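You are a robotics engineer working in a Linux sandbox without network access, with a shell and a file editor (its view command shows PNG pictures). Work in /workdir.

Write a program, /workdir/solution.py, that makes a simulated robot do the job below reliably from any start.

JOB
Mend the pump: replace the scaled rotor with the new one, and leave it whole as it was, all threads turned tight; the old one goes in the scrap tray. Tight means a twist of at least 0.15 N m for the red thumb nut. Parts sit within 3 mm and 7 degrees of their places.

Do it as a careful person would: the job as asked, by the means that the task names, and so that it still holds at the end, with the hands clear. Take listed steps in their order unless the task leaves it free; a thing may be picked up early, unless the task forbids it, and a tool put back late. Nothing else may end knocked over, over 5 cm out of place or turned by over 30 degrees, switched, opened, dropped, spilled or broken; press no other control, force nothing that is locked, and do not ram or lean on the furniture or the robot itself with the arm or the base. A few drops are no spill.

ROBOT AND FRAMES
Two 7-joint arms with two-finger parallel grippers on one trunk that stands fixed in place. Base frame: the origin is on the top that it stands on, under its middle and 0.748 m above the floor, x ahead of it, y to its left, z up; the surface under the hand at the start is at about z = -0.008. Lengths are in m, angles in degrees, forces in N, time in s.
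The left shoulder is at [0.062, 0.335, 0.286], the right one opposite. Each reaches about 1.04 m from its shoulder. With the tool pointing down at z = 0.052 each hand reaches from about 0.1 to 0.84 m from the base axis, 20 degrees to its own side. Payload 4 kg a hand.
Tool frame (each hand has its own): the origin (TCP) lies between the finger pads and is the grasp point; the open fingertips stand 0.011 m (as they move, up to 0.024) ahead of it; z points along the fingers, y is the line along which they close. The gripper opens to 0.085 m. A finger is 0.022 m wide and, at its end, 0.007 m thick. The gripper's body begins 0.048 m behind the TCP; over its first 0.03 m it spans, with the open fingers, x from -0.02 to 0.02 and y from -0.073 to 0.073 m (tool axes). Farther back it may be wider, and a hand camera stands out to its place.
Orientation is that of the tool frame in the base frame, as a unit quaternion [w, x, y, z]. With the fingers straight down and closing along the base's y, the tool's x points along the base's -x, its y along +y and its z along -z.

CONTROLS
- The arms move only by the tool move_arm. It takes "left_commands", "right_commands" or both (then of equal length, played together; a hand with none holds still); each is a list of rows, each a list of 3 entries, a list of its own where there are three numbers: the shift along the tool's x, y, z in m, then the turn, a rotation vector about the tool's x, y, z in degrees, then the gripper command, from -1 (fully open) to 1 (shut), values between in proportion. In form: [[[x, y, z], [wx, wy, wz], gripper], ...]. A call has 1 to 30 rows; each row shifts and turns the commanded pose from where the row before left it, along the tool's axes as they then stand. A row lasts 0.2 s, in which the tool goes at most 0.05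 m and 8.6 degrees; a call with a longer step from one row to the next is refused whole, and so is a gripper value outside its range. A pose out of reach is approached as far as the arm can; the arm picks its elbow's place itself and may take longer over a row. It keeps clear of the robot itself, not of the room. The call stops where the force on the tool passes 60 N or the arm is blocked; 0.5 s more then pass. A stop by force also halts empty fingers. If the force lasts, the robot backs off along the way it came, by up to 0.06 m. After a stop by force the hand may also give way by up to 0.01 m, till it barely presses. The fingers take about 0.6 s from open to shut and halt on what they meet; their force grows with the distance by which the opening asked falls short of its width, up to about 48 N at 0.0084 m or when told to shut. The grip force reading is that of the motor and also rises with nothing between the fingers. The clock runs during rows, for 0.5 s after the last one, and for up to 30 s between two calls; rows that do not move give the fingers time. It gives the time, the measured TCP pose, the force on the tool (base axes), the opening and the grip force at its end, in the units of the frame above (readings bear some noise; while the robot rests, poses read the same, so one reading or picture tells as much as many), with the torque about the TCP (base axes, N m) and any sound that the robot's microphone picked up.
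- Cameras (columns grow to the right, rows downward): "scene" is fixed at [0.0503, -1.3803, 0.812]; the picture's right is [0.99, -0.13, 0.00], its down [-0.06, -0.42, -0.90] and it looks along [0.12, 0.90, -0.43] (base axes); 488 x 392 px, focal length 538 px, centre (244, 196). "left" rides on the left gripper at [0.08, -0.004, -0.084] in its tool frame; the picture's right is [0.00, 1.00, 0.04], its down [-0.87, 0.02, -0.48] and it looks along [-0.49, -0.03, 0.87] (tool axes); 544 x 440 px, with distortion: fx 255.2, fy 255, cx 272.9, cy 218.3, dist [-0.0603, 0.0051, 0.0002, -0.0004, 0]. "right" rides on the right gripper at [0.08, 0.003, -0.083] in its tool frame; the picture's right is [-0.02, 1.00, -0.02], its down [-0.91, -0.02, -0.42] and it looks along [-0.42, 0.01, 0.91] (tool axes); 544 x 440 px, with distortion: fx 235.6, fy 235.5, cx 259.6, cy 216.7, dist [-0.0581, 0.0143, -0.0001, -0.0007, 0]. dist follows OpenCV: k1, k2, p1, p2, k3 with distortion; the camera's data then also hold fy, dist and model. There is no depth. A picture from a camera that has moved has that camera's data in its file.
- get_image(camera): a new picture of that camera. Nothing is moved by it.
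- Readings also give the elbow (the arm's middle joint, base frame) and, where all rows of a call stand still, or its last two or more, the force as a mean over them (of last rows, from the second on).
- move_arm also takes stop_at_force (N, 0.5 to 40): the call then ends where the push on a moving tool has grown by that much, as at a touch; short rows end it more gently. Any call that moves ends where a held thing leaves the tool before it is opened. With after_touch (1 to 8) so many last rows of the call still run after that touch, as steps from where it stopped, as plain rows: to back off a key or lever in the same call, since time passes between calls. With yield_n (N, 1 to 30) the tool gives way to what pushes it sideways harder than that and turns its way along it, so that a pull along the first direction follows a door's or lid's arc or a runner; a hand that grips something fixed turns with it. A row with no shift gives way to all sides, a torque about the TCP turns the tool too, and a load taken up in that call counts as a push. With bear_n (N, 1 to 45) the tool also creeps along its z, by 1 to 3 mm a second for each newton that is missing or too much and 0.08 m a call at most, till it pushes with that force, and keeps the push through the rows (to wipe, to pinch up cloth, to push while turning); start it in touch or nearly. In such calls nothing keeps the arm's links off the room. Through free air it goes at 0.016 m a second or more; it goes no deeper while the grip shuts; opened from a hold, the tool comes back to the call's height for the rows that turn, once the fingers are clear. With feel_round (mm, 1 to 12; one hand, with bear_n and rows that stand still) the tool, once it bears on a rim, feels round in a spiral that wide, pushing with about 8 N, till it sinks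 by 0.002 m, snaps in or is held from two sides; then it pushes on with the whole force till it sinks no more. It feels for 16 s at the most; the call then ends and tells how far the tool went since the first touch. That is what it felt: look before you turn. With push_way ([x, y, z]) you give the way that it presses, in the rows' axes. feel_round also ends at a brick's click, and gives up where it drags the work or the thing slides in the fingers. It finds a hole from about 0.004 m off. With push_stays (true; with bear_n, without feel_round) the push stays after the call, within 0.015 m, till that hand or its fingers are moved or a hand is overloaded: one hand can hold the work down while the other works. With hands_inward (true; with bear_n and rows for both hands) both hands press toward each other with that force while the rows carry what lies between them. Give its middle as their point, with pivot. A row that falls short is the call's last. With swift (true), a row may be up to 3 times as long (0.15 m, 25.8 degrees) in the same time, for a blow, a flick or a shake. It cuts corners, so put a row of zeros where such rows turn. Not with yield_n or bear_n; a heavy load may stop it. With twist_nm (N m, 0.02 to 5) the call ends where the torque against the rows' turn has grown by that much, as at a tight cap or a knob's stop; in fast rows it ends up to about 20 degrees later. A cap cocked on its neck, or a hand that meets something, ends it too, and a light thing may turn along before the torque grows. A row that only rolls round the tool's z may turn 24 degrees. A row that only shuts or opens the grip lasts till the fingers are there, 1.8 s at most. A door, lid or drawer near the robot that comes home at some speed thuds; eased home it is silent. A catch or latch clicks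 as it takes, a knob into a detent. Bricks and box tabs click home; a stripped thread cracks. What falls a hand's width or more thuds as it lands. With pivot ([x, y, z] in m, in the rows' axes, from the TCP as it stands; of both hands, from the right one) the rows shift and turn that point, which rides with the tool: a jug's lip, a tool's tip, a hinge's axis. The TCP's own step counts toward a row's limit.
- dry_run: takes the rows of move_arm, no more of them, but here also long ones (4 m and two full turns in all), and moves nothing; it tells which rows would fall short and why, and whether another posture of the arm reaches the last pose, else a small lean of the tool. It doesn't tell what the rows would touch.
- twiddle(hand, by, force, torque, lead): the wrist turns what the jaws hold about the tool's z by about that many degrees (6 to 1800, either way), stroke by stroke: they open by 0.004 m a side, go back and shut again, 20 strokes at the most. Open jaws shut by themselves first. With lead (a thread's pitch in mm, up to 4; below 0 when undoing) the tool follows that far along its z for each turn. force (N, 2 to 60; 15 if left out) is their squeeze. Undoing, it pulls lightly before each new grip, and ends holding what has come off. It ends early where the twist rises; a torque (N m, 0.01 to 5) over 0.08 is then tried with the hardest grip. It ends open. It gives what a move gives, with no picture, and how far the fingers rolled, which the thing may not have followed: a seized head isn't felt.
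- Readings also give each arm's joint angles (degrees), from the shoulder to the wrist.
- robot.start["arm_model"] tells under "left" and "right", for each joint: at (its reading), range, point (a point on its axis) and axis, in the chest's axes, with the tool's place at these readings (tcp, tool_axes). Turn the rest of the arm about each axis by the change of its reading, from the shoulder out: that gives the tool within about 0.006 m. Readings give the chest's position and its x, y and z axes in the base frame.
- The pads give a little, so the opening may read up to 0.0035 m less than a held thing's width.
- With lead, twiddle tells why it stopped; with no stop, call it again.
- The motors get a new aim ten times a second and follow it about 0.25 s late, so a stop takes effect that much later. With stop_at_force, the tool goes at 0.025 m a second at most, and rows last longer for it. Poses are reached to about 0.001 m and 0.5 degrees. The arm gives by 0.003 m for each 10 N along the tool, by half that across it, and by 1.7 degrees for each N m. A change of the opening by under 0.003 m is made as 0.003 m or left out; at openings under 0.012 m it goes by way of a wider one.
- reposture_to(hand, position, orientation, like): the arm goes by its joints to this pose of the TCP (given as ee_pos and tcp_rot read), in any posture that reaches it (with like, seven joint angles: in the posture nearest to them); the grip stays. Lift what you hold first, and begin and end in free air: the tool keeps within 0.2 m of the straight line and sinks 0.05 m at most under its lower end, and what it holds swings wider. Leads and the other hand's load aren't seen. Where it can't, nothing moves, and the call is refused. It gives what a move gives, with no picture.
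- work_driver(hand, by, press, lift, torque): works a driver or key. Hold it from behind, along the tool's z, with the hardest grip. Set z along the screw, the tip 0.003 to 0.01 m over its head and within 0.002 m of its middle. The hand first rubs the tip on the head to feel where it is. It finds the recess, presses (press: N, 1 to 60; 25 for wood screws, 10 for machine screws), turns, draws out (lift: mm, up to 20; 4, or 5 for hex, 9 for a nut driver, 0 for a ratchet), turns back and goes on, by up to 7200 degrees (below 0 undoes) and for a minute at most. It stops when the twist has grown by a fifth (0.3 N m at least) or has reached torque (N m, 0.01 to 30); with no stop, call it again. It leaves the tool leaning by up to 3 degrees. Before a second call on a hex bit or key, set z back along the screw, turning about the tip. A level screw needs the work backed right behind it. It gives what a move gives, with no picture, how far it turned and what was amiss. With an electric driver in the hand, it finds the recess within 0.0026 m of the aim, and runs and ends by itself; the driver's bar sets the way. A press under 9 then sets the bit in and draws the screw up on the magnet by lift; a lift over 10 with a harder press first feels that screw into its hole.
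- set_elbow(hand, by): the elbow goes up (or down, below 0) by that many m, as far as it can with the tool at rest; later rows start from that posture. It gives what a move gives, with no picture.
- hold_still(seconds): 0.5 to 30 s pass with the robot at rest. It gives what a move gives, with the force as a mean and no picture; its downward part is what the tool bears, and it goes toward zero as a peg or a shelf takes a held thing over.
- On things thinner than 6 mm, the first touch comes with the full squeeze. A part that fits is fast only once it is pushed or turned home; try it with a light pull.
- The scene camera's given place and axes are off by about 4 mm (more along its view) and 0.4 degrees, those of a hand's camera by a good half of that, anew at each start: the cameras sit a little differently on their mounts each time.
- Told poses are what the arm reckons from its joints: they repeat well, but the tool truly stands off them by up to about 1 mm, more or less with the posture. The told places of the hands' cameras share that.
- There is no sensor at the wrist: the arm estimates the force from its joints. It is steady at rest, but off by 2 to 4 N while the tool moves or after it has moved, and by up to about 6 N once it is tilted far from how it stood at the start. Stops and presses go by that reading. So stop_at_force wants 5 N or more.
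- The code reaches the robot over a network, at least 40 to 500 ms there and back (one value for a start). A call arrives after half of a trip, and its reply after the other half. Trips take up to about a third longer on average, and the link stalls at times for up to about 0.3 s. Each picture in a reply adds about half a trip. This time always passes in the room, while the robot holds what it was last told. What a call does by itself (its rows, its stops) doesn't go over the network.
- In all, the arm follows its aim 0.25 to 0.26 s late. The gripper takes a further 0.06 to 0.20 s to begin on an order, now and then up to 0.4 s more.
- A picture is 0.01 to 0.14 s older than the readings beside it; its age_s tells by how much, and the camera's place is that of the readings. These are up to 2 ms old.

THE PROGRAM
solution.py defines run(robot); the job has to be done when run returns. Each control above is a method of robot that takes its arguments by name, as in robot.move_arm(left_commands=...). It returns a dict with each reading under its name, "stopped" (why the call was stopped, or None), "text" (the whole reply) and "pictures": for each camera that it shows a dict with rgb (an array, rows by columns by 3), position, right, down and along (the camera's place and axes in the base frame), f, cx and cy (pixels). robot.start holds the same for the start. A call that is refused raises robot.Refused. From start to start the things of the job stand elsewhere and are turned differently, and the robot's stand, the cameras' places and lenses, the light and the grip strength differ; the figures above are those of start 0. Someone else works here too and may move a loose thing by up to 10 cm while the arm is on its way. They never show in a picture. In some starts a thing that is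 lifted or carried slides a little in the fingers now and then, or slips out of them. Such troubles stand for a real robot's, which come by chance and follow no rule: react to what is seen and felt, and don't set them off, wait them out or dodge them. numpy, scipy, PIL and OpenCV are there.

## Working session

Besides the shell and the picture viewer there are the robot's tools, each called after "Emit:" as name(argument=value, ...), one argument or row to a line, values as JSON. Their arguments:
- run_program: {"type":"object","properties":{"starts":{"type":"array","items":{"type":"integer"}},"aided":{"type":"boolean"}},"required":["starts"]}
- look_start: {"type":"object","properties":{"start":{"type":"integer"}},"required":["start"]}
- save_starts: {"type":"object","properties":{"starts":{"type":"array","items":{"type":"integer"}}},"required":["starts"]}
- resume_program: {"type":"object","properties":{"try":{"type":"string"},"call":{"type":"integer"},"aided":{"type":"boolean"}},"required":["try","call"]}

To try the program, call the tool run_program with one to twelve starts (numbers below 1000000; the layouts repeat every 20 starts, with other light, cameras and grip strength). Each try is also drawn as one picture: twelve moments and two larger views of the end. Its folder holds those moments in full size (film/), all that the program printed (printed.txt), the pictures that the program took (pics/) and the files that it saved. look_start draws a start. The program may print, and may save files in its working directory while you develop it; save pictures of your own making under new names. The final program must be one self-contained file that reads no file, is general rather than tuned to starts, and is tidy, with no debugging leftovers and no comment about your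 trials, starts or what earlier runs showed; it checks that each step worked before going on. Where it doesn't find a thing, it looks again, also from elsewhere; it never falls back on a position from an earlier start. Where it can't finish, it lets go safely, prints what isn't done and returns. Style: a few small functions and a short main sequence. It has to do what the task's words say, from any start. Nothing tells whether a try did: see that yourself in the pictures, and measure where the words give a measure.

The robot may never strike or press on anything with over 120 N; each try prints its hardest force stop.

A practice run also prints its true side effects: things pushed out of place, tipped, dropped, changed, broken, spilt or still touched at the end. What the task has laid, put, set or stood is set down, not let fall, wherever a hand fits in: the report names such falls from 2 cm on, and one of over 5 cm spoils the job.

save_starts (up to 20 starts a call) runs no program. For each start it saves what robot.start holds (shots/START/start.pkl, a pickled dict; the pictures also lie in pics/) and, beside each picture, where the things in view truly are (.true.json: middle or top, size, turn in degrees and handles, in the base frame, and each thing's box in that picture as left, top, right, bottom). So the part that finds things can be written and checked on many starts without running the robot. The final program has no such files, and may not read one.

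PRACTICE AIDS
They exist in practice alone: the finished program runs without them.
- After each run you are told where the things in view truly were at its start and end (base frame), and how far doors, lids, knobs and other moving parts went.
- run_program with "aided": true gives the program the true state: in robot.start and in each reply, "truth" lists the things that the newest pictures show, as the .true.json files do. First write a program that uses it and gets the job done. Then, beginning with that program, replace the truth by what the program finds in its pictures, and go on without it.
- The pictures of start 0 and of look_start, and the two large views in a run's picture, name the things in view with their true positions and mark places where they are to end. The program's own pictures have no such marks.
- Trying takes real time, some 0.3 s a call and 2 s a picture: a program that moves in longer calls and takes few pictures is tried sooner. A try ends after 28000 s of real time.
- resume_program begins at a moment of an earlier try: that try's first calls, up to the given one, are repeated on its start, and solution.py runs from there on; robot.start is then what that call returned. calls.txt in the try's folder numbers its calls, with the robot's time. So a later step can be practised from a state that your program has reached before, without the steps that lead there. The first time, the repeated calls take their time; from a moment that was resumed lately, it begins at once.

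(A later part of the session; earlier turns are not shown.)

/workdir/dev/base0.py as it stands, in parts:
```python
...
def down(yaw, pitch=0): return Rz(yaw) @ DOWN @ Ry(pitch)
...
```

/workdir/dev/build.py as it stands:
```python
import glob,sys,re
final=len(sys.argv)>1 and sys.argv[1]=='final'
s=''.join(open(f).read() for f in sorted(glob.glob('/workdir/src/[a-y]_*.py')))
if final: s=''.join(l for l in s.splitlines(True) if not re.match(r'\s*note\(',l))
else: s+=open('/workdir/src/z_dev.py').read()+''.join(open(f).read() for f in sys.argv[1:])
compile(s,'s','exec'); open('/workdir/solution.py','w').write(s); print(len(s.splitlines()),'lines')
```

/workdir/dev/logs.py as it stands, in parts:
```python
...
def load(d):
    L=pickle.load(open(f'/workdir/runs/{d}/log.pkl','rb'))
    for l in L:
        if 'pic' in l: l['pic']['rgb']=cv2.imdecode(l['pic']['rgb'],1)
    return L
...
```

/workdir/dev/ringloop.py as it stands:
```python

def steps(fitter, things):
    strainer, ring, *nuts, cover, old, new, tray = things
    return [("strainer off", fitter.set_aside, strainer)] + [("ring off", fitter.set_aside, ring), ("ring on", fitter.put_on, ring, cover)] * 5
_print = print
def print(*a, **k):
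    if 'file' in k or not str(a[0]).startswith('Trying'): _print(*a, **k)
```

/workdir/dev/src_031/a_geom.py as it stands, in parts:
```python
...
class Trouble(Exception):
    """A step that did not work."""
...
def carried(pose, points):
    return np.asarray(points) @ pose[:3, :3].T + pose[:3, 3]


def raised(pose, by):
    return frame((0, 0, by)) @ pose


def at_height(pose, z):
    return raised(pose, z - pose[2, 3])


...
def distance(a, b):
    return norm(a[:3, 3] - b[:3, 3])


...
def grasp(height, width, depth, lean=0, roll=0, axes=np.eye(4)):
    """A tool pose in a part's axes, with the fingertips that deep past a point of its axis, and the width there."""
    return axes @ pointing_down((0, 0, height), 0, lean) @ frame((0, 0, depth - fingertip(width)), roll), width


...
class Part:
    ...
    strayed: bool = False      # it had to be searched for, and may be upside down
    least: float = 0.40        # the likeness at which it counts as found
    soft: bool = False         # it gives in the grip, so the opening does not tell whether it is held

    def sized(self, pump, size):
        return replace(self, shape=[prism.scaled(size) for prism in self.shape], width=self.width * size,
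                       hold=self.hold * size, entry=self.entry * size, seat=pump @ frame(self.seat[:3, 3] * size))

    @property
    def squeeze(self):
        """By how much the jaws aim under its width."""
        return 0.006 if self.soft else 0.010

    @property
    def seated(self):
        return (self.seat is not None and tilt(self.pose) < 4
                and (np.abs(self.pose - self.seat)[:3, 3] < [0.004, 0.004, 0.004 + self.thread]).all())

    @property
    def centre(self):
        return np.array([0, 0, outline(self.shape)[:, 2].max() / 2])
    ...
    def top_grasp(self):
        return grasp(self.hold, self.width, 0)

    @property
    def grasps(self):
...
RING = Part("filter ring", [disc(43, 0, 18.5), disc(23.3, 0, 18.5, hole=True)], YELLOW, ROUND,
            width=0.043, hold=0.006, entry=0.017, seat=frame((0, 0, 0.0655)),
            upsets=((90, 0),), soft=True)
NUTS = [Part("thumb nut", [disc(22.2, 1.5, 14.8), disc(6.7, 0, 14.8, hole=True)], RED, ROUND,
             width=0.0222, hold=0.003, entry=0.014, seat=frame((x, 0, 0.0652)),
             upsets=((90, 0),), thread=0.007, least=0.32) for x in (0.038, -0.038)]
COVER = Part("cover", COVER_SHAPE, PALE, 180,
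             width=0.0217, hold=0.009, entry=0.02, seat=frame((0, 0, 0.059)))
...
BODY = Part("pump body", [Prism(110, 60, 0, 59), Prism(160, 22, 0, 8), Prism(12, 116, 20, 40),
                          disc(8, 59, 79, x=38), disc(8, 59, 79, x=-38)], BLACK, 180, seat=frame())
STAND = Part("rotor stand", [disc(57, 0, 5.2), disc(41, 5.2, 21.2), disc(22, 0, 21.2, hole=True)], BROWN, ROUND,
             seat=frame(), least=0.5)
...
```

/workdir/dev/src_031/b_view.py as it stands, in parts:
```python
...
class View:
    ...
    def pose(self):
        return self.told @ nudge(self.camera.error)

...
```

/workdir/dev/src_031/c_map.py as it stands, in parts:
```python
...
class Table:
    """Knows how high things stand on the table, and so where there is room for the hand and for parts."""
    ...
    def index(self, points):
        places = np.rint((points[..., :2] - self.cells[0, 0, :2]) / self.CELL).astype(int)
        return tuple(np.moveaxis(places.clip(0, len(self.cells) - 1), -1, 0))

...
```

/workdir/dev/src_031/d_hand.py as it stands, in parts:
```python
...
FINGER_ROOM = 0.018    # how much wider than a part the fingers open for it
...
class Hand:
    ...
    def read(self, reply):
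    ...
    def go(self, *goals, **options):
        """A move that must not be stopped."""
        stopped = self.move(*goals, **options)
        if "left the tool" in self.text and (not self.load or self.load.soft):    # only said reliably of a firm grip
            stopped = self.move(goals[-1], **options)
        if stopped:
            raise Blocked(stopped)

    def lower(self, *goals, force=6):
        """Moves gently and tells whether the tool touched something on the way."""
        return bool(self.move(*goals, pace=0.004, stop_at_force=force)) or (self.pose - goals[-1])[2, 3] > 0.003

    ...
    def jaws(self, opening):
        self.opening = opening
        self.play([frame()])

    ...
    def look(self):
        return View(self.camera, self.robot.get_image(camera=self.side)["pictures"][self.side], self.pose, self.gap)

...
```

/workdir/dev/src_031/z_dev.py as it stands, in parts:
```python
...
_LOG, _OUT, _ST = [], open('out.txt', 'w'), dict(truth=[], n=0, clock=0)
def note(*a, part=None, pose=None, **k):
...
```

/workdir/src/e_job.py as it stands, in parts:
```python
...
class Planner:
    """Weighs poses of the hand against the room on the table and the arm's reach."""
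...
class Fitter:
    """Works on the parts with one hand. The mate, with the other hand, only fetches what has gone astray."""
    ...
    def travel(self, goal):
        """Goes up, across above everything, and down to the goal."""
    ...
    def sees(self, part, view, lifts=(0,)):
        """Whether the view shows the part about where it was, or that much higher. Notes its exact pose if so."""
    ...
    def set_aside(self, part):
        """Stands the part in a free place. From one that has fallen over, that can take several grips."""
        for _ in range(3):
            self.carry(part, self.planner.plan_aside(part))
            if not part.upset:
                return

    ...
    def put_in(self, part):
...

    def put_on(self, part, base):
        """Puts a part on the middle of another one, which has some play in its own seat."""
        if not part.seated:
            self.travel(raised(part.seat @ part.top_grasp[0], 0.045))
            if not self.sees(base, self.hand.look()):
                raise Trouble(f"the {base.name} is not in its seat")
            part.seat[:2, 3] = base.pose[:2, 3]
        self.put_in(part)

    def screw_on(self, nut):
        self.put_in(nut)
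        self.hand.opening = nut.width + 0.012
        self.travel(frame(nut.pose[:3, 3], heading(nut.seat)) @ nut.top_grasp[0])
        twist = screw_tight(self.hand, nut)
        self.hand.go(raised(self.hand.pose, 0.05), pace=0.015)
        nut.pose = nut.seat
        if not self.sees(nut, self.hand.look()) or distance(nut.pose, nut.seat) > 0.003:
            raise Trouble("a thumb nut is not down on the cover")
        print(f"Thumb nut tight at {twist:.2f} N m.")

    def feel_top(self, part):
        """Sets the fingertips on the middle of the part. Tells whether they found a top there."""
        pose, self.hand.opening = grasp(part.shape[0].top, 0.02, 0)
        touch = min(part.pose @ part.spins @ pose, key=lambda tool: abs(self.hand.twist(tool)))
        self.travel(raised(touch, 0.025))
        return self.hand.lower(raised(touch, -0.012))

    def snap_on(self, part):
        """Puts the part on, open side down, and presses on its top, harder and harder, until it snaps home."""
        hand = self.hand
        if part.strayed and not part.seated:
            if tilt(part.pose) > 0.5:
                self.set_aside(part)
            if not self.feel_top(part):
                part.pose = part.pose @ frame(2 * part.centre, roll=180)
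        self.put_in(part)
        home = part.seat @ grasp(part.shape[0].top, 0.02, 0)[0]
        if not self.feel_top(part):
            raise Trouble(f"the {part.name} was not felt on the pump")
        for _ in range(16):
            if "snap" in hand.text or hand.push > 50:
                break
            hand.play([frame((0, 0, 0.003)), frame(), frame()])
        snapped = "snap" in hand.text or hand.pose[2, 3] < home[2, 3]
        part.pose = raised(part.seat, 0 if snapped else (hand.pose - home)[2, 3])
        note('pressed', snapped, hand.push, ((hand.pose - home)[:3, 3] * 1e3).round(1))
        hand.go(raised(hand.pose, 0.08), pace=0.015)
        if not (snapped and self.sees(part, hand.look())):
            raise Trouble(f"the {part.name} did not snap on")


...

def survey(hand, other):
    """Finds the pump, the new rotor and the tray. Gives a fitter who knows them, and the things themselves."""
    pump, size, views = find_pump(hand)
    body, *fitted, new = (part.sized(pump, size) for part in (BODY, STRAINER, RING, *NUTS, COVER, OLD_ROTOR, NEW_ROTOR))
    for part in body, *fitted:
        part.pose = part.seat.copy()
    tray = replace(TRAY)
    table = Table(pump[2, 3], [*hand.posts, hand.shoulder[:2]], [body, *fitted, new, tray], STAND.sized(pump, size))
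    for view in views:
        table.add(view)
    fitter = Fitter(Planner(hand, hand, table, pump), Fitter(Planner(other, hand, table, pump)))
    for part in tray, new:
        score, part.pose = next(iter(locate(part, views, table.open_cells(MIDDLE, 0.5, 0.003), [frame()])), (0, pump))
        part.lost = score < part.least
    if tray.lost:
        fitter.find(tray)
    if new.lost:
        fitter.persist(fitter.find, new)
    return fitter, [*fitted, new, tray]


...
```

```bash
cd /workdir && python - <<'E'
p='src/e_job.py'; s=open(p).read()
old='''        """Puts a part on the middle of another one, which has some play in its own seat."""
'''
new='''        """Puts a part on the middle of another one, which has some play in its own seat, and presses it down."""
'''
assert old in s; s=s.replace(old,new)
old='''            part.seat[:2, 3] = base.pose[:2, 3]
        self.put_in(part)
'''
new='''            part.seat[:2, 3] = base.pose[:2, 3]
        self.put_in(part)
        hand, felt = self.hand, self.feel_top(part)
        rise = (hand.pose - part.seat @ part.top_touch[0])[2, 3]
        note('bedded', felt, round(rise * 1e3, 1), hand.push)
        part.pose = raised(part.seat, 0 if rise < 0.002 else max(rise, part.entry / 2))
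        hand.go(raised(hand.pose, 0.05), pace=0.015)
        hand.jaws(part.width + FINGER_ROOM)
        if not (felt and self.sees(part, hand.look()) and part.seated):
            raise Trouble(f"the {part.name} is not down on the {base.name}")
'''
assert old in s; s=s.replace(old,new)
old='''        pose, self.hand.opening = grasp(part.shape[0].top, 0.02, 0)
'''
assert old in s; s=s.replace(old,'''        pose, self.hand.opening = part.top_touch
''')
old='''        home = part.seat @ grasp(part.shape[0].top, 0.02, 0)[0]
'''
assert old in s; s=s.replace(old,'''        home = part.seat @ part.top_touch[0]
''')
open(p,'w').write(s)
p='src/a_geom.py'; s=open(p).read()
old='''        return grasp(self.hold, self.width, 0)

'''
assert s.count(old)==1
s=s.replace(old,old+'''    @property
    def top_touch(self):
        return grasp(self.shape[0].top, 0.02, 0)

''')
open(p,'w').write(s)

import pickle,numpy as np
pump,size,err,greys=pickle.load(open('runs/032_start111/pump.pkl','rb'))
open('dev/cocked.py','w').write(f'''
def survey(hand, other):
    pump, size = np.array({pump.tolist()}), {float(size)}
    hand.camera.error, hand.camera.greys, hand.opening = np.array({err.tolist()}), [np.array({np.median(greys,axis=0).tolist()}, np.float32)] * 9, hand.gap
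    body, *fitted = (part.sized(pump, size) for part in (BODY, RING, *NUTS, COVER))
    for part in body, *fitted:
        part.pose = part.seat.copy()
    table = Table(pump[2, 3], [*hand.posts, hand.shoulder[:2]], [body, *fitted], STAND.sized(pump, size))
    return Fitter(Planner(hand, hand, table, pump), Fitter(Planner(other, hand, table, pump))), fitted
def steps(fitter, things):
    ring, *_, cover = things
    def peek(part):
        fitter.hand.look()
        print('seat', carried(part.seat, part.centre), [(t['name'], t.get('centre'), t.get('tilt')) for t in _ST['truth'] if 'ring' in t['name']])
    return [("peek", peek, ring), ("ring on", fitter.put_on, ring, cover), ("peek", peek, ring)]
''')
E
python dev/build.py dev/cocked.py
```

```text
1386 lines
```

Emit:
resume_program(
  try="031_start111",
  call=750,
  aided=true,
)

```text
start 111: the program ran to its end; ended at 1346 s after 54 calls; force stops 0; side effects: none; picture: runs/033_start111/film.png
truly, at the start (base frame, m): 
truly, at the end (base frame, m): pump cover middle [0.204, 0.035, 0.06], turned -89.0 degrees; filter ring middle [0.204, 0.037, 0.072], turned -95.0 degrees; red thumb nut middle [0.203, 0.07, 0.062], turned 12.0 degrees; red thumb nut middle [0.205, 0.001, 0.062], turned 26.0 degrees; pump strainer middle [0.279, 0.186, 0.014], turned -89.0 degrees; scaled rotor middle [0.197, -0.181, 0.023], turned -150.0 degrees; scrap tray top [0.197, -0.183, -0.001], turned -77.0 degrees
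seat [0.2044 0.0352 0.0636] [('filter ring', [0.204, 0.037, 0.072], 21)]
Trying again, as the filter ring is not down on the cover.
Trying again, as the cover is not in its seat.
Trying again, as the cover is not in its seat.
Trying again, as the cover is not in its seat.
Trying again, as the cover is not in its seat.
Trying again, as the cover is not in its seat.
Trying again, as the cover is not in its seat.
Stopped, as the cover is not in its seat. Not done: ring on; peek
```

```bash
cd /workdir && cut -c1-230 runs/033_start111/out.txt | head -40
```

```text
    .1 1274.9 3 LEFT [0.519  0.3353 0.6154] lag [0. 0. 0.] f [ 1.   1.7 -1.4] tz -0.3 gap 0.0852 q [-8  4 -8 54  0 89  0]
    .2 1276.2 3 LEFT [0.519  0.3353 0.6154] lag [-0.1  0.1 -0.2] f [ 1.   1.8 -1.3] tz -0.3 gap 0.0852 q [-8  4 -8 54  0 89  0]
    .4 1278.2 4 [0.2043 0.035  0.1209] lag [0. 0. 0.] f [ 0.9  1.4 -0.3] tz 0.04 gap 0.02 q [ 43  31 -36 111  25  46 -17]
    .5 1280.0 12 stop_at_force=6 [0.2047 0.0348 0.1083] lag [0. 0. 0.] f [1.2 2.2 1.3] tz -0.1 gap 0.02 q [ 44  32 -35 112  26  44 -18] !! stopped in row 5 (right hand): the force on the tool changed by as much as was asked; the c
#5 bedded True 12.0 1.3 
    .6 1281.9 6 [0.2048 0.035  0.1594] lag [0.1 0.2 1.1] f [0.2 1.8 0.1] tz -0.14 gap 0.02 q [ 41  27 -38 108  21  52 -13]
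    .7 1283.2 1 [0.2045 0.0348 0.1588] lag [-0.2 -0.   0.5] f [0.1 2.  0.4] tz -0.13 gap 0.0572 q [ 40  27 -38 109  21  51 -13]
#8 sees filter ring 0.3 [-0.5  1.6  0. ] ERR [-0.1 -0.2  3.7] yaw 6 tilt 18
#8 TROUBLE the filter ring is not down on the cover 
    .9 1284.9 1 [0.2046 0.0349 0.1588] lag [-0.1  0.1  0.5] f [0.1 2.  0.3] tz -0.13 gap 0.0852 q [ 40  27 -38 109  21  51 -13]
    .10 1286.5 4 [0.2143 0.0368 0.1649] lag [0.3 0.  0.1] f [-0.2  1.1  1.4] tz -0.19 gap 0.0852 q [ 41  27 -36 107  19  53 -19]
#11 sees filter ring 0.47 [1.3 3.  0. ] ERR [1.3 2.7 3.7] yaw 6 tilt 18
    .12 1289.7 10 [0.2039 0.035  0.1282] lag [-0.2  0.   0.1] f [1.3 1.6 0.7] tz -0.09 gap 0.0852 q [ 40  31 -40 111  26  48  -4]
#13 sees cover 0.25 [-0.1 -0.6  0. ] ERR [ 0.3 -0.4 -0.5] yaw 0 tilt 0
#13 TROUBLE the cover is not in its seat 
    .14 1291.4 3 [0.2038 0.0351 0.1458] lag [-0.3  0.1  0.6] f [1.1 2.4 0.1] tz -0.11 gap 0.0852 q [ 39  29 -41 109  25  50  -2]
    .15 1292.3 1 [0.2039 0.0351 0.1458] lag [-0.2  0.1  0.6] f [1.  2.5 0.2] tz -0.11 gap 0.0852 q [ 39  29 -41 109  25  50  -2]
    .16 1294.2 6 [0.2154 0.04   0.1653] lag [-0.   0.2  0.7] f [1.7 1.1 1.2] tz -0.09 gap 0.0852 q [ 42  27 -36 106  19  53 -18]
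#17 sees filter ring 0.51 [0.5 0.9 0. ] ERR [1.8 3.7 3.7] yaw 6 tilt 18
    .18 1297.4 10 [0.2044 0.0349 0.1278] lag [-0.1  0.1  0.4] f [2.2 1.6 1.1] tz -0.15 gap 0.0852 q [ 39  31 -40 111  27  47  -4]
#19 sees cover 0.21 [-0.3 -0.8  0. ] ERR [ 0.2 -0.6 -0.5] yaw 0 tilt 0
#19 TROUBLE the cover is not in its seat 
    .20 1299.2 3 [0.2045 0.0352 0.1453] lag [0.  0.4 0.4] f [ 0.2  1.1 -0.4] tz -0.21 gap 0.0852 q [ 38  30 -42 110  25  50  -2]
    .21 1300.1 1 [0.2045 0.0351 0.1452] lag [0.  0.3 0.3] f [ 0.1  1.2 -0.5] tz -0.21 gap 0.0852 q [ 38  30 -42 110  25  50  -2]
    .22 1302.9 10 [0.2156 0.0409 0.1653] lag [-0.   0.3  0.3] f [ 0.3  1.1 -0.7] tz -0.12 gap 0.0852 q [ 41  27 -36 106  20  53 -19]
#23 sees filter ring 0.51 [-0.2 -0.   0. ] ERR [1.6 3.7 3.7] yaw 6 tilt 18
    .24 1306.1 10 [0.2042 0.0345 0.1287] lag [-0.3 -0.2  0.8] f [1.5 1.7 1.8] tz -0.14 gap 0.0852 q [ 40  31 -40 111  27  48  -4]
#25 sees cover 0.22 [-0.3 -0.7  0. ] ERR [ 0.1 -0.5 -0.5] yaw 0 tilt 0
#25 TROUBLE the cover is not in its seat 
    .26 1307.8 3 [0.2046 0.0348 0.1452] lag [0.1 0.1 0.7] f [ 1.2  0.1 -0.3] tz -0.2 gap 0.0852 q [ 39  29 -41 110  25  50  -2]
    .27 1308.8 1 [0.2045 0.0347 0.145 ] lag [-0.  -0.   0.5] f [ 1.2  0.1 -0.3] tz -0.19 gap 0.0852 q [ 39  30 -41 110  25  50  -2]
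    .28 1311.5 10 [0.2153 0.041  0.1652] lag [-0.2  0.2  0.5] f [0.9 2.4 0.8] tz 0.02 gap 0.0852 q [ 41  27 -36 106  19  53 -18]
#29 sees filter ring 0.5 [0.2 0.3 0. ] ERR [1.8 4.  3.7] yaw 7 tilt 18
    .30 1314.7 10 [0.2044 0.0351 0.1284] lag [-0.4  0.4  0.8] f [0.6 1.8 0.5] tz -0.12 gap 0.0852 q [ 40  31 -41 111  27  48  -4]
#31 sees cover 0.21 [-0.4 -0.5  0. ] ERR [ 0.1 -0.3 -0.5] yaw 0 tilt 0
#31 TROUBLE the cover is not in its seat 
    .32 1316.4 3 [0.2045 0.0352 0.1452] lag [-0.3  0.4  0.7] f [ 1.8  0.7 -0.3] tz -0.1 gap 0.0852 q [ 38  30 -42 109  25  50  -2]
    .33 1317.3 1 [0.2044 0.0351 0.145 ] lag [-0.4  0.3  0.5] f [ 1.7  0.7 -0.3] tz -0.09 gap 0.0852 q [ 38  30 -42 109  25  50  -2]
    .34 1319.1 5 [0.2058 0.0512 0.1654] lag [-0.2  0.4  0.7] f [ 2.1  1.3 -1.3] tz -0.04 gap 0.0852 q [ 43  28 -36 105  20  54 -19]
#35 sees filter ring 0.49 [-0.1  0.5  0. ] ERR [1.7 4.5 3.7] yaw 7 tilt 18
```

```bash
cd /workdir && python - <<'E'
import re
p='src/e_job.py'; s=open(p).read()
a=s.index('    def put_on(self'); b=s.index('    def screw_on(self')
s=s[:a]+'''    def put_on(self, part, base):
        """Puts a part on the middle of another one, which has some play in its own seat."""
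        if not part.seated:
            if distance(part.pose, part.seat) < 0.06:
                self.set_aside(part)
            self.travel(raised(part.seat @ part.top_grasp[0], 0.045))
            if not self.sees(base, self.hand.look()):
                raise Trouble(f"the {base.name} is not in its seat")
            part.seat[:2, 3] = base.pose[:2, 3]
        self.put_in(part)
        if not self.press_down(part):
            raise Trouble(f"the {part.name} is not down on the {base.name}")

'''+s[b:]
b=s.index('    def snap_on(self')
s=s[:b]+'''    def press_down(self, part):
        """Touches the part's top, and presses on it if it stands too high. Tells whether it is in its seat then."""
        hand, home = self.hand, (part.seat @ part.top_touch[0])[2, 3]
        self.feel_top(part)
        if hand.pose[2, 3] > home + 0.002:
            hand.lower(at_height(hand.pose, home - 0.008), force=20)
        rise = hand.pose[2, 3] - home
        note('bedded', round(rise * 1e3, 1), hand.push)
        part.pose = raised(part.seat, 0 if rise <= 0.002 else max(rise, part.entry / 2))
        hand.go(raised(hand.pose, 0.05), pace=0.015)
        hand.jaws(part.width + FINGER_ROOM)
        return self.sees(part, hand.look()) and part.seated

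'''+s[b:]
open(p,'w').write(s)
E
python dev/build.py dev/cocked.py
```

```text
1395 lines
```

Emit:
resume_program(
  try="031_start111",
  call=750,
  aided=true,
)

```text
start 111: the program ran to its end; ended at 1296 s after 15 calls; force stops 0; side effects: none; picture: runs/034_start111/film.png
truly, at the start (base frame, m): 
truly, at the end (base frame, m): pump cover middle [0.204, 0.035, 0.06], turned -89.0 degrees; filter ring middle [0.204, 0.034, 0.063], turned -89.0 degrees; red thumb nut middle [0.203, 0.07, 0.062], turned 12.0 degrees; red thumb nut middle [0.205, 0.001, 0.062], turned 26.0 degrees; pump strainer middle [0.279, 0.186, 0.014], turned -89.0 degrees; scaled rotor middle [0.197, -0.181, 0.023], turned -150.0 degrees; scrap tray top [0.197, -0.183, -0.001], turned -77.0 degrees
seat [0.2044 0.0352 0.0636] [('filter ring', [0.204, 0.037, 0.072], 21)]
seat [0.2044 0.0352 0.0636] [('filter ring', [0.204, 0.034, 0.063], 0)]
```

```bash
cd /workdir && cut -c1-200 runs/034_start111/out.txt | head -14; sed -i 's/home - 0.008), force=20)/home + 0.02), force=20)/' solution.py && grep -n "home + 0.02)" solution.py
```

```text
    .1 1274.9 3 LEFT [0.519  0.3353 0.6154] lag [0. 0. 0.] f [ 1.   1.7 -1.4] tz -0.3 gap 0.0852 q [-8  4 -8 54  0 89  0]
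    .2 1276.2 3 LEFT [0.519  0.3353 0.6154] lag [-0.1  0.1 -0.2] f [ 1.1  1.8 -1.3] tz -0.3 gap 0.0852 q [-8  4 -8 54  0 89  0]
    .4 1278.2 4 [0.2043 0.035  0.1209] lag [0. 0. 0.] f [ 0.9  1.4 -0.3] tz 0.04 gap 0.02 q [ 43  31 -36 111  25  46 -17]
    .5 1280.0 12 stop_at_force=6 [0.2047 0.0348 0.1083] lag [0. 0. 0.] f [1.2 2.2 1.3] tz -0.1 gap 0.02 q [ 44  32 -35 112  26  44 -18] !! stopped in row 5 (right hand): the force on the tool changed 
    .6 1282.3 8 stop_at_force=20 [0.2044 0.0361 0.0919] lag [-0.3  1.3  3.6] f [0.6 0.  9.5] tz 0.03 gap 0.0204 q [ 45  34 -33 113  28  41 -19]
#6 bedded -4.4 9.5 
    .7 1284.2 6 [0.2047 0.0356 0.1388] lag [0.  0.7 0.5] f [1.2 1.5 0.6] tz -0.11 gap 0.02 q [ 42  29 -37 110  23  49 -15]
    .8 1285.5 1 [0.2047 0.0355 0.1387] lag [0.  0.6 0.4] f [1.6 2.1 0.6] tz -0.1 gap 0.0572 q [ 42  29 -37 110  23  48 -15]
#9 sees filter ring 0.76 [ 0.  -1.7  0. ] ERR [ 0.5 -0.5  0.6] yaw 0 tilt 0
    .11 1287.6 3 [0.2048 0.0353 0.1455] lag [0.1 0.3 0.6] f [0.5 1.4 0.4] tz -0.12 gap 0.0572 q [ 41  28 -38 110  22  49 -14]
    .12 1289.0 1 [0.2047 0.0353 0.1454] lag [0.  0.3 0.5] f [0.6 1.4 0.3] tz -0.12 gap 0.0852 q [ 41  28 -38 110  22  49 -14]
    .13 1291.3 8 [0.2047 0.0359 0.3605] lag [ 0.1 -1.2  1. ] f [1.2 2.9 0.6] tz -0.08 gap 0.0852 q [ 36  15 -43  83  10  85  -3]
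    .14 1295.7 18 [ 0.5197 -0.3348  0.616 ] lag [-0.3 -3.  -2.4] f [0.  3.1 1.8] tz -0.15 gap 0.0852 q [-6  4 -6 53  0 90  1]
#15 DONE  
1255:            hand.lower(at_height(hand.pose, home + 0.02), force=20)
```

Emit:
resume_program(
  try="031_start111",
  call=750,
  aided=true,
)

```text
start 111: the program ran to its end; ended at 1308 s after 24 calls; force stops 0; side effects: none; picture: runs/035_start111/film.png
truly, at the start (base frame, m): 
truly, at the end (base frame, m): pump cover middle [0.204, 0.035, 0.06], turned -89.0 degrees; filter ring middle [0.205, 0.034, 0.063], turned -92.0 degrees; red thumb nut middle [0.203, 0.07, 0.062], turned 12.0 degrees; red thumb nut middle [0.205, 0.001, 0.062], turned 26.0 degrees; pump strainer middle [0.279, 0.186, 0.014], turned -89.0 degrees; scaled rotor middle [0.197, -0.181, 0.023], turned -150.0 degrees; scrap tray top [0.197, -0.183, -0.001], turned -77.0 degrees
seat [0.2044 0.0352 0.0636] [('filter ring', [0.204, 0.037, 0.072], 21)]
Trying again, as the filter ring is not down on the cover.
seat [0.2044 0.0352 0.0636] [('filter ring', [0.205, 0.034, 0.063], 0)]
```

```bash
cd /workdir && grep '^#' runs/035_start111/out.txt | cut -c1-140 | head -50
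```

```text
#6 bedded 20.8 0.3 
#9 sees filter ring 0.13 [-0.8  0.4  0. ] ERR [-0.4 -1.4 12.5] yaw 6 tilt 18
#9 TROUBLE the filter ring is not down on the cover 
#12 sees filter ring 0.13 [-1.2  1.4  0. ] ERR [-0.8 -0.4 12.5] yaw 6 tilt 18
#13 sees filter ring 0.44 [-3.4 -1.   0. ] ERR [-3.  -2.8 -8.4] yaw 6 tilt 18
#16 bedded -1.2 1.7 
#19 sees filter ring 0.79 [ 0.8 -0.9  0. ] ERR [0.2 0.3 0.6] yaw 3 tilt 0
#24 DONE  
#24 END clock 1307.6 cpu 1 pics 7 
```

```bash
cd /workdir && sed 's/^    ring, \*_, cover = things/&\n    ring.pose = raised(ring.seat, 0.011)/' dev/cocked.py > dev/cocked2.py && python dev/build.py dev/cocked2.py
```

```text
1396 lines
```

Emit:
resume_program(
  try="031_start111",
  call=750,
  aided=true,
)

```text
start 111: the program ran to its end; ended at 1285 s after 7 calls; force stops 0; side effects: none; picture: runs/036_start111/film.png
truly, at the start (base frame, m): 
truly, at the end (base frame, m): pump cover middle [0.204, 0.035, 0.06], turned -89.0 degrees; filter ring middle [0.204, 0.037, 0.072], turned -95.0 degrees; red thumb nut middle [0.203, 0.07, 0.062], turned 12.0 degrees; red thumb nut middle [0.205, 0.001, 0.062], turned 26.0 degrees; pump strainer middle [0.279, 0.186, 0.014], turned -89.0 degrees; scaled rotor middle [0.197, -0.181, 0.023], turned -150.0 degrees; scrap tray top [0.197, -0.183, -0.001], turned -77.0 degrees
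seat [0.2044 0.0352 0.0636] [('filter ring', [0.204, 0.037, 0.072], 21)]
Stopped, as matmul: Input operand 1 has a mismatch in its core dimension 0, with gufunc signature (n?,k),(k,m?)->(n?,m?) (size 4 is different from 1). Not done: ring on; peek
```

```bash
cd /workdir && grep '^#' runs/036_start111/out.txt | cut -c1-140 | head -50
```

```text
#7 FAILED  
#7 END clock 1284.6 cpu 0 pics 2 
```

```bash
cd /workdir && sed -n 1,50p src/c_map.py && sed -n 120,205p src/e_job.py
```

```text
MIDDLE = (0.4, 0)      # of the room in front of the robot
PUMP_HEIGHT = 0.086    # roughly, in the base frame
HOOD = replace(STRAINER, shape=[Prism(114.4, 59.2, -41, 0)])    # the strainer, reckoned from its top


def spot_strainer(views):
    """The pose of the strainer's top, grown to the pump's size, if at least two views agree on it."""
    lid = replace(STRAINER, shape=[Prism(110, 57, 0, 0)])
    cells = grid((*MIDDLE, PUMP_HEIGHT), 0.42, 0.005).reshape(-1, 3)
    cells = cells[sum(sample(view.bare, view.pixels(cells - [0, 0, 0.02])) for view in views) < 2]
    rests = [frame(yaw=yaw) for yaw in range(0, 180, 6)]
    rough = [guess for view in views[-2:] for guess in guesses(lid, view, cells, rests)]
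    best, found = HOOD.least, None
    for guess, shift, size in product(rough, (-0.008, 0, 0.008), (0.92, 1.03)):
        start = guess @ frame((shift, 0, 0)) @ np.diag([size, size, size, 1])
        pose = fit(HOOD.shape, start, views, (0.01, 0.01, 0.008, 0, 0, 5, 0.05), (8, 5, 3, 2))
        score = sorted(best_fit(HOOD, [pose], view, (0.002, 0.002, 0.002, 0, 0, 0, 0))[0] for view in views)[-2]
        if score > best and 0.8 < norm(pose[:, 0]) < 1.2 and abs(pose[2, 3] - PUMP_HEIGHT) < 0.03:
            best, found = score, pose
    note('spot', best)
    return found


# ---------------------------------------------------------------- the table and the room on it

class Table:
    """Knows how high things stand on the table, and so where there is room for the hand and for parts."""

    CELL = 0.005
    LEVELS = np.arange(0, 0.13, 0.02)

    def __init__(self, z, posts, parts, stand):
        self.z, self.parts, self.stand = z, parts, stand
        self.cells = grid((*MIDDLE, z), 0.6, self.CELL)
        self.posts = norm(self.cells[..., None, :2] - posts, axis=-1).min(-1) < 0.055
        self.votes = np.zeros((len(self.LEVELS), *self.cells.shape[:2]))

    def add(self, view):
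        """Wherever a view shows bare table, nothing stands in its line of sight."""
        self.votes += [sample(view.bare, view.pixels(self.cells + [0, 0, level])) for level in self.LEVELS]

    def index(self, points):
        places = np.rint((points[..., :2] - self.cells[0, 0, :2]) / self.CELL).astype(int)
        return tuple(np.moveaxis(places.clip(0, len(self.cells) - 1), -1, 0))

    def others(self, part):
        return [other for other in self.parts if other is not part and other.pose is not None and not other.lost]


    def __init__(self, hand, worker, table, pump):
        self.hand, self.worker, self.table, self.pump = hand, worker, table, pump
        self.shunned = []    # tool poses at which the hand was blocked

    def strain(self, tools):
        """By how much tool poses are out of reach, shunned, or too far from pointing down."""
        nearness = [0.04 - norm((tools - pose) * [0.04, 0.04, 0.15, 1], axis=(1, 2)) for pose in self.shunned]
        askew = np.maximum(np.abs(tools[:, 2, 1]) - 0.45, tools[:, 2, 2] + 0.3) / 10
        return np.max([self.hand.strain(tools), self.hand.strain(raised(tools, 0.06)), askew, *nearness], axis=0)

    def awkwardness(self, tools, gap, part):
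        crowding = self.table.crowding(tools, hand_balls(gap), part)
        return 300 * (crowding ** 2).sum(1) + 2000 * self.strain(tools) + 20 * self.hand.strain(tools, 0.05)

    def way(self, goal):
        """Poses on a way to the goal that bends round what is tall."""
        bends = np.array([0, 0.06, -0.06, 0.12, -0.12])
        ways = [self.hand.swing(goal, bend) for bend in bends]
        costs = self.awkwardness(np.vstack(ways), self.hand.opening, self.hand.load)
        costs = np.split(costs, np.cumsum([len(way) for way in ways]))
        return ways[np.argmin([cost.max() + cost.mean() + abs(bend) for cost, bend in zip(costs, bends)])]

    def effort(self, tools, width, part):
        """The awkwardness of taking or putting at these poses, with that of a leaning hand."""
        return self.awkwardness(tools, width + FINGER_ROOM, part) + np.interp(tilt(tools), [90, 135, 180], [12, 4.5, 0])

    def choices(self, part, from_above):
        """The grasps, and the turns of them about the part's axis, that are open to the hand."""
        if self.hand.load:
            return [(inv(self.hand.held), self.hand.gap)], part.spins[:1]
        if part.seated:
            return [part.top_grasp], part.spins[:1]
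        return [part.top_grasp] if from_above else part.grasps, part.spins

    def plan(self, part, targets, costs=0.0, from_above=False):
        """The least awkward way to bring the part to one of the targets: (grasp, width, target), or None."""
        hand, plans = self.hand, []
        grasps, spins = self.choices(part, from_above)
        for pose, width in grasps:
            takes, puts = part.pose @ spins @ pose, targets @ pose
            if not hand.load and self.strain(takes).min() > 0.003:
                continue
            taking, putting = self.effort(takes, width, part), self.effort(puts, width, part)
            rolling = np.abs(hand.twist(takes)[:, None] - hand.twist(puts)) + np.abs(hand.twist(puts)) / 3
            total = taking[:, None] + putting + costs + rolling / 1500
            take, put = np.unravel_index(total.argmin(), total.shape)
            if self.strain(np.array([puts[put]] + [takes[take]] * (not hand.load))).max() < 0.003:
                plans.append((total.min(), spins[take] @ pose, width, targets[put] @ inv(spins[take])))
        note('plan', part.name, [(round(float(p[0]), 1), round(180 - tilt(p[1])), round(p[2] * 1e3), round(tilt(p[3]))) for p in sorted(plans, key=lambda p: p[0])[:3]])
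        return min(plans, key=lambda plan: plan[0])[1:] if plans else None

    def plan_aside(self, part):
        """A way to a free place, handy for the working hand, with the part as near upright as may be."""
        places = self.table.open_cells(self.pump[:3, 3], 0.36, 0.015)
        offside = np.abs(norm((places - self.worker.shoulder)[:, :2], axis=1) - 0.47) - 0.12
        offside = np.maximum(offside, 0.08 - self.worker.elbow_room(places)).clip(0)
        remote = norm(places - self.pump[:3, 3], axis=1) + 8 * offside
        turns = [frame(yaw=heading(self.pump) + turn) for turn in range(-135, 181, 45)]
        spots = (np.array([frame(place) for place in places])[:, None] @ turns).reshape(-1, 4, 4)
        targets, costs = [], []
        for upset, (rest, (pose, width)) in enumerate(zip(part.rests[:part.upset + 1], part.grasps)):
            footprint = np.vstack([carried(rest, outline(part.shape))[::6, :2], [0, 0]])
            crowding = self.table.crowding(spots, np.insert(footprint, [2, 2], [0.015, 0.012], axis=1), part).max(1)
            targets.append(spots @ rest)
            costs.append(np.repeat(remote, len(turns)) + 1500 * crowding ** 2 + 15 * upset
                         + self.awkwardness(targets[-1] @ pose, width + FINGER_ROOM, part) / 2)
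        return self.plan(part, np.vstack(targets), np.hstack(costs))


# ---------------------------------------------------------------- finding, taking and putting

SEARCH_PLACES = [(0.27, 0.3), (0.55, 0.1), (0.3, -0.1), (0.6, -0.3), (0.3, -0.45)]    # their views cover the table


class Fitter:
    """Works on the parts with one hand. The mate, with the other hand, only fetches what has gone astray."""

    TRIES = 8

    def __init__(self, planner, mate=None):
        self.hand, self.table, self.planner, self.mate = planner.hand, planner.table, planner, mate
        self.goal = frame()    # the tool pose of the latest taking or putting

    def rise(self, height):
        if self.hand.pose[2, 3] < self.table.z + height - 0.003:
```

```bash
cd /workdir && sed -i 's/^    ring.pose = raised(ring.seat, 0.011)/&\n    [fitter.look_down(p, 0.25, t) for p in ((0.25, 0.03), (0.33, -0.08)) for t in (-135, -45, 45, 135)]/' dev/cocked2.py && python dev/build.py dev/cocked2.py
```

```text
1397 lines
```

Emit:
resume_program(
  try="031_start111",
  call=750,
  aided=true,
)

```text
start 111: the program ran to its end; ended at 1539 s after 139 calls; force stops 0; side effects: none; picture: runs/037_start111/film.png
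truly, at the start (base frame, m): 
truly, at the end (base frame, m): pump cover middle [0.204, 0.035, 0.06], turned -89.0 degrees; filter ring middle [0.204, 0.035, 0.063], turned -6.0 degrees; red thumb nut middle [0.203, 0.07, 0.062], turned 12.0 degrees; red thumb nut middle [0.205, 0.001, 0.061], turned 26.0 degrees; pump strainer middle [0.279, 0.186, 0.014], turned -89.0 degrees; scaled rotor middle [0.197, -0.181, 0.023], turned -150.0 degrees; scrap tray top [0.197, -0.183, -0.001], turned -77.0 degrees
seat [0.2044 0.0352 0.0636] []
Trying again, as the filter ring did not stay in its place.
Trying again, as the filter ring is not in the fingers as it was.
seat [0.204  0.0343 0.0636] [('filter ring', [0.204, 0.035, 0.063], 0)]
```

```bash
cd /workdir && grep '^#' runs/037_start111/out.txt | cut -c1-140 | head -50; python dev/build.py dev/ringloop.py
```

```text
#20 plan filter ring [(0.4, 0, 39, 0), (3.2, 15, 39, 0), (3.2, 15, 39, 0)] 
#22 sees filter ring 0.31 [-1.   2.7  0. ] ERR [-0.6  0.9  2.6] yaw 6 tilt 21
#24 sees filter ring 0.36 [-0.1  1.1  0. ] ERR [-0.7  2.   2.6] yaw 6 tilt 21
#27 hold filter ring 0.24 [-0.3  1.2 -0. ] 0.0 ERR [0.2 2.9 2.6] yaw 7 tilt 20
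#29 hold filter ring 0.19 [0.  0.9 3.5] 0.2 ERR [ 0.3  3.7 -1. ] yaw 7 tilt 20
#33 hold filter ring 0.19 [-0.   0.4 -0.7] 0.1 
#35 put filter ring - [-0.3  0.7  5.6] 
#36 hold filter ring 0.24 [-0.1 -0.1  0.6] 0.3 
#39 sees filter ring 0.18 [0.1 2.1 0. ] 
#39 TROUBLE the filter ring did not stay in its place 
#43 sees filter ring 0.3 [-0.8 -0.4  0. ] 
#45 sees cover 0.57 [ 0.  -0.7  0. ] ERR [ 0.4 -0.5 -0.5] yaw 0 tilt 0
#45 plan filter ring [(0.6, 0, 39, 0)] 
#48 sees filter ring 0.37 [1.6 2.5 0. ] 
#50 sees filter ring 0.33 [0. 0. 0.] 
#53 hold filter ring 0.11 [ 0.5  0.  -0. ] 0.0 
#55 hold filter ring 0.1 [0.2 0.1 1.2] 0.3 
#59 hold filter ring 0.09 [  0.2   0.4 -15.4] 0.6 ERR [-2.1  8.6 16.4] yaw -7 tilt 3
#59 TROUBLE the filter ring is not in the fingers as it was 
#61 hold filter ring 0.07 [  0.2   0.3 -15.6] 0.2 ERR [-1.5  8.4 16.5] yaw -7 tilt 3
#64 sees filter ring 0.04 [0.3 1.6 0. ] ERR [ -2.3  11.1 -14.4] yaw 7 tilt 5
#72 locate filter ring [(0.53, array([ 0.145,  0.231, -0.005]), 0), (0.52, array([ 0.145,  0.231, -0.005]), 0)] 
#78 locate filter ring [(0.51, array([ 0.145,  0.229, -0.004]), 0), (0.51, array([ 0.145,  0.229, -0.004]), 0)] 
#78 stand 0.512206042170856 0.733271688033673 
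#78 locate filter ring [(0.68, array([0.207, 0.026, 0.069]), 5), (0.67, array([0.207, 0.027, 0.069]), 6)] 
#84 locate filter ring [(0.67, array([0.207, 0.026, 0.069]), 6), (0.67, array([0.207, 0.026, 0.069]), 5)] 
#84 stand 0.6720687074827765 -0.10268551125467262 
#84 plan filter ring [(0.9, 0, 39, 0), (2.7, 15, 39, 0), (3.6, 15, 39, 0)] 
#86 sees filter ring 0.83 [-0.1 -0.1  0. ] ERR [-0.1  0.6 -0.2] yaw 7 tilt 5
#88 sees filter ring 0.81 [ 0.1 -0.1  0. ] ERR [ 0.   0.5 -0.2] yaw 7 tilt 5
#91 hold filter ring 0.5 [-0.5 -0.4 -0. ] 5.6 ERR [ 0.8 -0.1 -0.2] yaw 7 tilt 5
#93 hold filter ring 0.5 [-0.1  0.   0.1] 5.6 ERR [ 0.9 -0.6  0.4] yaw 7 tilt 5
#97 hold filter ring 0.51 [-0.1  0.1  4.6] 0.2 
#99 put filter ring - [ 0.3 -0.2 -2.9] 
#100 hold filter ring 0.54 [-0.2 -0.2 -2.5] 0.3 
#103 sees filter ring 0.78 [0.1 0.5 0. ] 
#106 sees cover 0.56 [-0.4 -0.2  0. ] ERR [ 0.  -0.7 -0.5] yaw 0 tilt 0
#106 plan filter ring [(0.6, 0, 39, 0)] 
#109 sees filter ring 0.78 [-0.   0.2  0. ] 
#111 sees filter ring 0.8 [-0.2  0.2  0. ] 
#114 hold filter ring 0.56 [-0.3 -0.4 -0. ] 0.0 
#116 hold filter ring 0.56 [-0.3  0.1  0.5] 0.1 
#120 hold filter ring 0.58 [-0.  -0.2  0.2] 0.1 ERR [-0.4 -0.7 -0.8] yaw 7 tilt 0
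#124 put filter ring - [-0.2 -0.1 -4.7] 
#125 hold filter ring 0.69 [ 0.5  0.2 -4.5] 0.4 ERR [ 0.2 -0.5  0.5] yaw 7 tilt 0
#128 sees filter ring 0.77 [0.2 0.5 0. ] ERR [ 0.4 -0.   0.6] yaw 7 tilt 0
#131 bedded -1.4 1.4 
#134 sees filter ring 0.78 [0.5 0.5 0. ] ERR [ 0.6 -0.1  0.6] yaw 7 tilt 0
#139 DONE  
#139 END clock 1538.8 cpu 43 pics 53 
1387 lines
```

Emit:
run_program(
  starts=[111,11,104,108,3,16,62,9],
  aided=true,
)

```text
start 111: the program ran to its end; ended at 462 s after 299 calls; force stops 0; side effects: none; picture: runs/038_start111/film.png
truly, at the start (base frame, m): 
truly, at the end (base frame, m): new rotor middle [0.111, 0.149, 0.019], turned 12.0 degrees; pump cover middle [0.204, 0.035, 0.06], turned -89.0 degrees; filter ring middle [0.204, 0.035, 0.063], turned -111.0 degrees; red thumb nut middle [0.203, 0.07, 0.062], turned -89.0 degrees; red thumb nut middle [0.205, 0.001, 0.062], turned -89.0 degrees; pump strainer middle [0.294, 0.17, 0.014], turned -89.0 degrees; scrap tray top [0.197, -0.183, -0.001], turned -77.0 degrees

start 11: the program ran to its end; ended at 457 s after 295 calls; force stops 0; side effects: none; picture: runs/038_start11/film.png
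truly, at the start (base frame, m): 
truly, at the end (base frame, m): new rotor middle [0.111, 0.149, 0.019], turned 12.0 degrees; pump cover middle [0.204, 0.035, 0.06], turned -89.0 degrees; filter ring middle [0.204, 0.034, 0.063], turned -81.0 degrees; red thumb nut middle [0.203, 0.07, 0.062], turned -89.0 degrees; red thumb nut middle [0.205, 0.001, 0.062], turned -89.0 degrees; pump strainer middle [0.309, 0.155, 0.014], turned -89.0 degrees; scrap tray top [0.197, -0.183, -0.001], turned -77.0 degrees

start 104: the program ran to its end; ended at 461 s after 325 calls; force stops 0; side effects: none; picture: runs/038_start104/film.png
truly, at the start (base frame, m): 
truly, at the end (base frame, m): new rotor middle [0.149, 0.258, 0.018], turned 117.0 degrees; pump cover middle [0.305, 0.108, 0.059], turned -86.0 degrees; filter ring middle [0.304, 0.108, 0.063], turned 10.0 degrees; red thumb nut middle [0.303, 0.143, 0.062], turned 124.0 degrees; red thumb nut middle [0.307, 0.073, 0.061], turned -86.0 degrees; pump strainer middle [0.38, -0.027, 0.013], turned -131.0 degrees; scrap tray top [0.294, -0.214, -0.002], turned -129.0 degrees

start 108: the program ran to its end; ended at 433 s after 294 calls; force stops 0; side effects: none; picture: runs/038_start108/film.png
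truly, at the start (base frame, m): new rotor middle [0.18, 0.152, 0.015], turned -9.0 degrees; pump strainer middle [0.276, 0.112, 0.058], turned -85.0 degrees; scrap tray top [0.207, -0.235, -0.006], turned -116.0 degrees; pump leaflet middle [0.671, 0.104, 0.118], turned -80.0 degrees; black stand middle [0.529, -0.239, 0.0], turned 145.0 degrees; rotor stand middle [0.198, 0.329, 0.0], turned 164.0 degrees
truly, at the end (base frame, m): new rotor middle [0.18, 0.152, 0.015], turned -9.0 degrees; pump cover middle [0.276, 0.112, 0.057], turned -85.0 degrees; filter ring middle [0.276, 0.112, 0.061], turned -79.0 degrees; pump strainer middle [0.412, 0.128, 0.01], turned -85.0 degrees; scrap tray top [0.207, -0.235, -0.006], turned -116.0 degrees

start 3: the program ran to its end; ended at 558 s after 316 calls; force stops 0; side effects: none; picture: runs/038_start3/film.png
truly, at the start (base frame, m): new rotor middle [0.243, 0.091, 0.019], turned -77.0 degrees; pump cover middle [0.552, -0.001, 0.063], turned 7.0 degrees; filter ring middle [0.552, -0.001, 0.067], turned 7.0 degrees; pump strainer middle [0.552, -0.001, 0.064], turned 7.0 degrees; scrap tray top [0.711, -0.015, -0.003], turned 24.0 degrees; pump leaflet middle [0.625, 0.261, 0.13], turned 17.0 degrees; rotor stand middle [0.347, -0.082, 0.004], turned -39.0 degrees
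truly, at the end (base frame, m): new rotor middle [0.243, 0.091, 0.019], turned -77.0 degrees; pump cover middle [0.552, -0.001, 0.063], turned 7.0 degrees; filter ring middle [0.551, -0.001, 0.067], turned -5.0 degrees; red thumb nut middle [0.515, -0.005, 0.065], turned 158.0 degrees; red thumb nut middle [0.59, 0.004, 0.066], turned 50.0 degrees; pump strainer middle [0.553, -0.136, 0.013], turned 7.0 degrees; scrap tray top [0.711, -0.015, -0.003], turned 24.0 degrees

start 16: the program ran to its end; ended at 446 s after 289 calls; force stops 0; side effects: none; picture: runs/038_start16/film.png
truly, at the start (base frame, m): new rotor middle [0.351, -0.1, 0.027], turned -142.0 degrees; pump cover middle [0.487, 0.028, 0.073], turned 4.0 degrees; pump strainer middle [0.487, 0.028, 0.074], turned 4.0 degrees; scrap tray top [0.653, 0.025, 0.003], turned 31.0 degrees; pump leaflet middle [0.559, 0.347, 0.122], turned 16.0 degrees; rotor stand middle [0.331, 0.045, 0.01], turned -31.0 degrees
truly, at the end (base frame, m): new rotor middle [0.351, -0.1, 0.027], turned -142.0 degrees; pump cover middle [0.487, 0.028, 0.073], turned 4.0 degrees; filter ring middle [0.487, 0.027, 0.077], turned 24.0 degrees; red thumb nut middle [0.447, 0.025, 0.076], turned -147.0 degrees; red thumb nut middle [0.526, 0.031, 0.076], turned -7.0 degrees; pump strainer middle [0.486, -0.121, 0.021], turned 4.0 degrees; scrap tray top [0.653, 0.025, 0.003], turned 31.0 degrees

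start 62: the program ran to its end; ended at 514 s after 337 calls; force stops 0; side effects: none; picture: runs/038_start62/film.png
truly, at the start (base frame, m): new rotor middle [0.277, 0.37, 0.019], turned 5.0 degrees; pump strainer middle [0.329, 0.065, 0.063], turned -93.0 degrees; scrap tray top [0.326, -0.281, -0.002], turned -96.0 degrees; pump leaflet middle [0.571, -0.055, 0.119], turned -104.0 degrees; rotor stand middle [0.286, 0.289, 0.005], turned -160.0 degrees; scrap tray middle [0.326, -0.281, 0.006], turned -96.0 degrees; black stand middle [0.481, -0.412, 0.005], turned -152.0 degrees
truly, at the end (base frame, m): new rotor middle [0.277, 0.37, 0.019], turned 5.0 degrees; pump cover middle [0.329, 0.065, 0.062], turned -93.0 degrees; pump strainer middle [0.224, 0.141, 0.014], turned -138.0 degrees; scrap tray top [0.326, -0.281, -0.002], turned -96.0 degrees

start 9: the program ran to its end; ended at 420 s after 288 calls; force stops 0; side effects: none; picture: runs/038_start9/film.png
truly, at the start (base frame, m): new rotor middle [0.329, 0.073, 0.022], turned 34.0 degrees; pump strainer middle [0.243, 0.189, 0.069], turned -85.0 degrees; scrap tray top [0.302, -0.119, -0.001], turned -114.0 degrees; pump leaflet middle [0.593, 0.079, 0.12], turned -64.0 degrees; scrap tray middle [0.302, -0.119, 0.007], turned -114.0 degrees; black stand middle [0.524, -0.144, 0.007], turned 177.0 degrees; rotor stand middle [0.16, 0.43, 0.007], turned -159.0 degrees
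truly, at the end (base frame, m): new rotor middle [0.329, 0.073, 0.022], turned 34.0 degrees; pump cover middle [0.243, 0.189, 0.068], turned -85.0 degrees; filter ring middle [0.243, 0.189, 0.072], turned -77.0 degrees; red thumb nut middle [0.247, 0.15, 0.07], turned -85.0 degrees; pump strainer middle [0.438, -0.021, 0.017], turned -40.0 degrees; scrap tray top [0.302, -0.119, -0.001], turned -114.0 degrees
```

```bash
cd /workdir && grep -H TROUBLE runs/038_*/out.txt | cut -c1-140; for f in runs/038_*/out.txt; do echo -n "$f "; grep bedded $f | awk '{printf "%s/%s ",$3,$4}'; echo; done
```

```text
runs/038_start104/out.txt:#122 TROUBLE the filter ring is not where it was 
runs/038_start3/out.txt:#120 TROUBLE the filter ring is not where it was 
runs/038_start62/out.txt:#137 TROUBLE the filter ring is not where it was 
runs/038_start104/out.txt -1.2/1.8 -1.1/0.8 -2.0/2.0 -1.1/1.5 -1.5/1.5 
runs/038_start108/out.txt -2.1/1.0 -2.1/3.4 -1.1/0.0 -0.9/-0.2 -0.8/5.3 
runs/038_start11/out.txt -0.9/-1.5 -1.6/0.3 -0.6/-0.3 -1.2/1.3 -1.9/2.8 
runs/038_start111/out.txt -1.0/2.0 -1.0/2.9 -1.0/1.4 -1.3/1.5 -1.6/3.0 
runs/038_start16/out.txt -0.7/2.1 -0.9/2.6 -0.8/5.8 -1.6/3.0 -1.2/2.6 
runs/038_start3/out.txt -0.9/2.3 -1.3/1.7 -2.0/3.2 -2.3/2.5 -1.1/0.8 
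runs/038_start62/out.txt -0.5/0.8 -0.9/2.0 -1.1/1.4 -1.3/1.5 -1.9/1.2 
runs/038_start9/out.txt -1.3/3.2 -2.4/4.5 -2.2/3.9 -1.0/1.3 -1.7/2.4 
```

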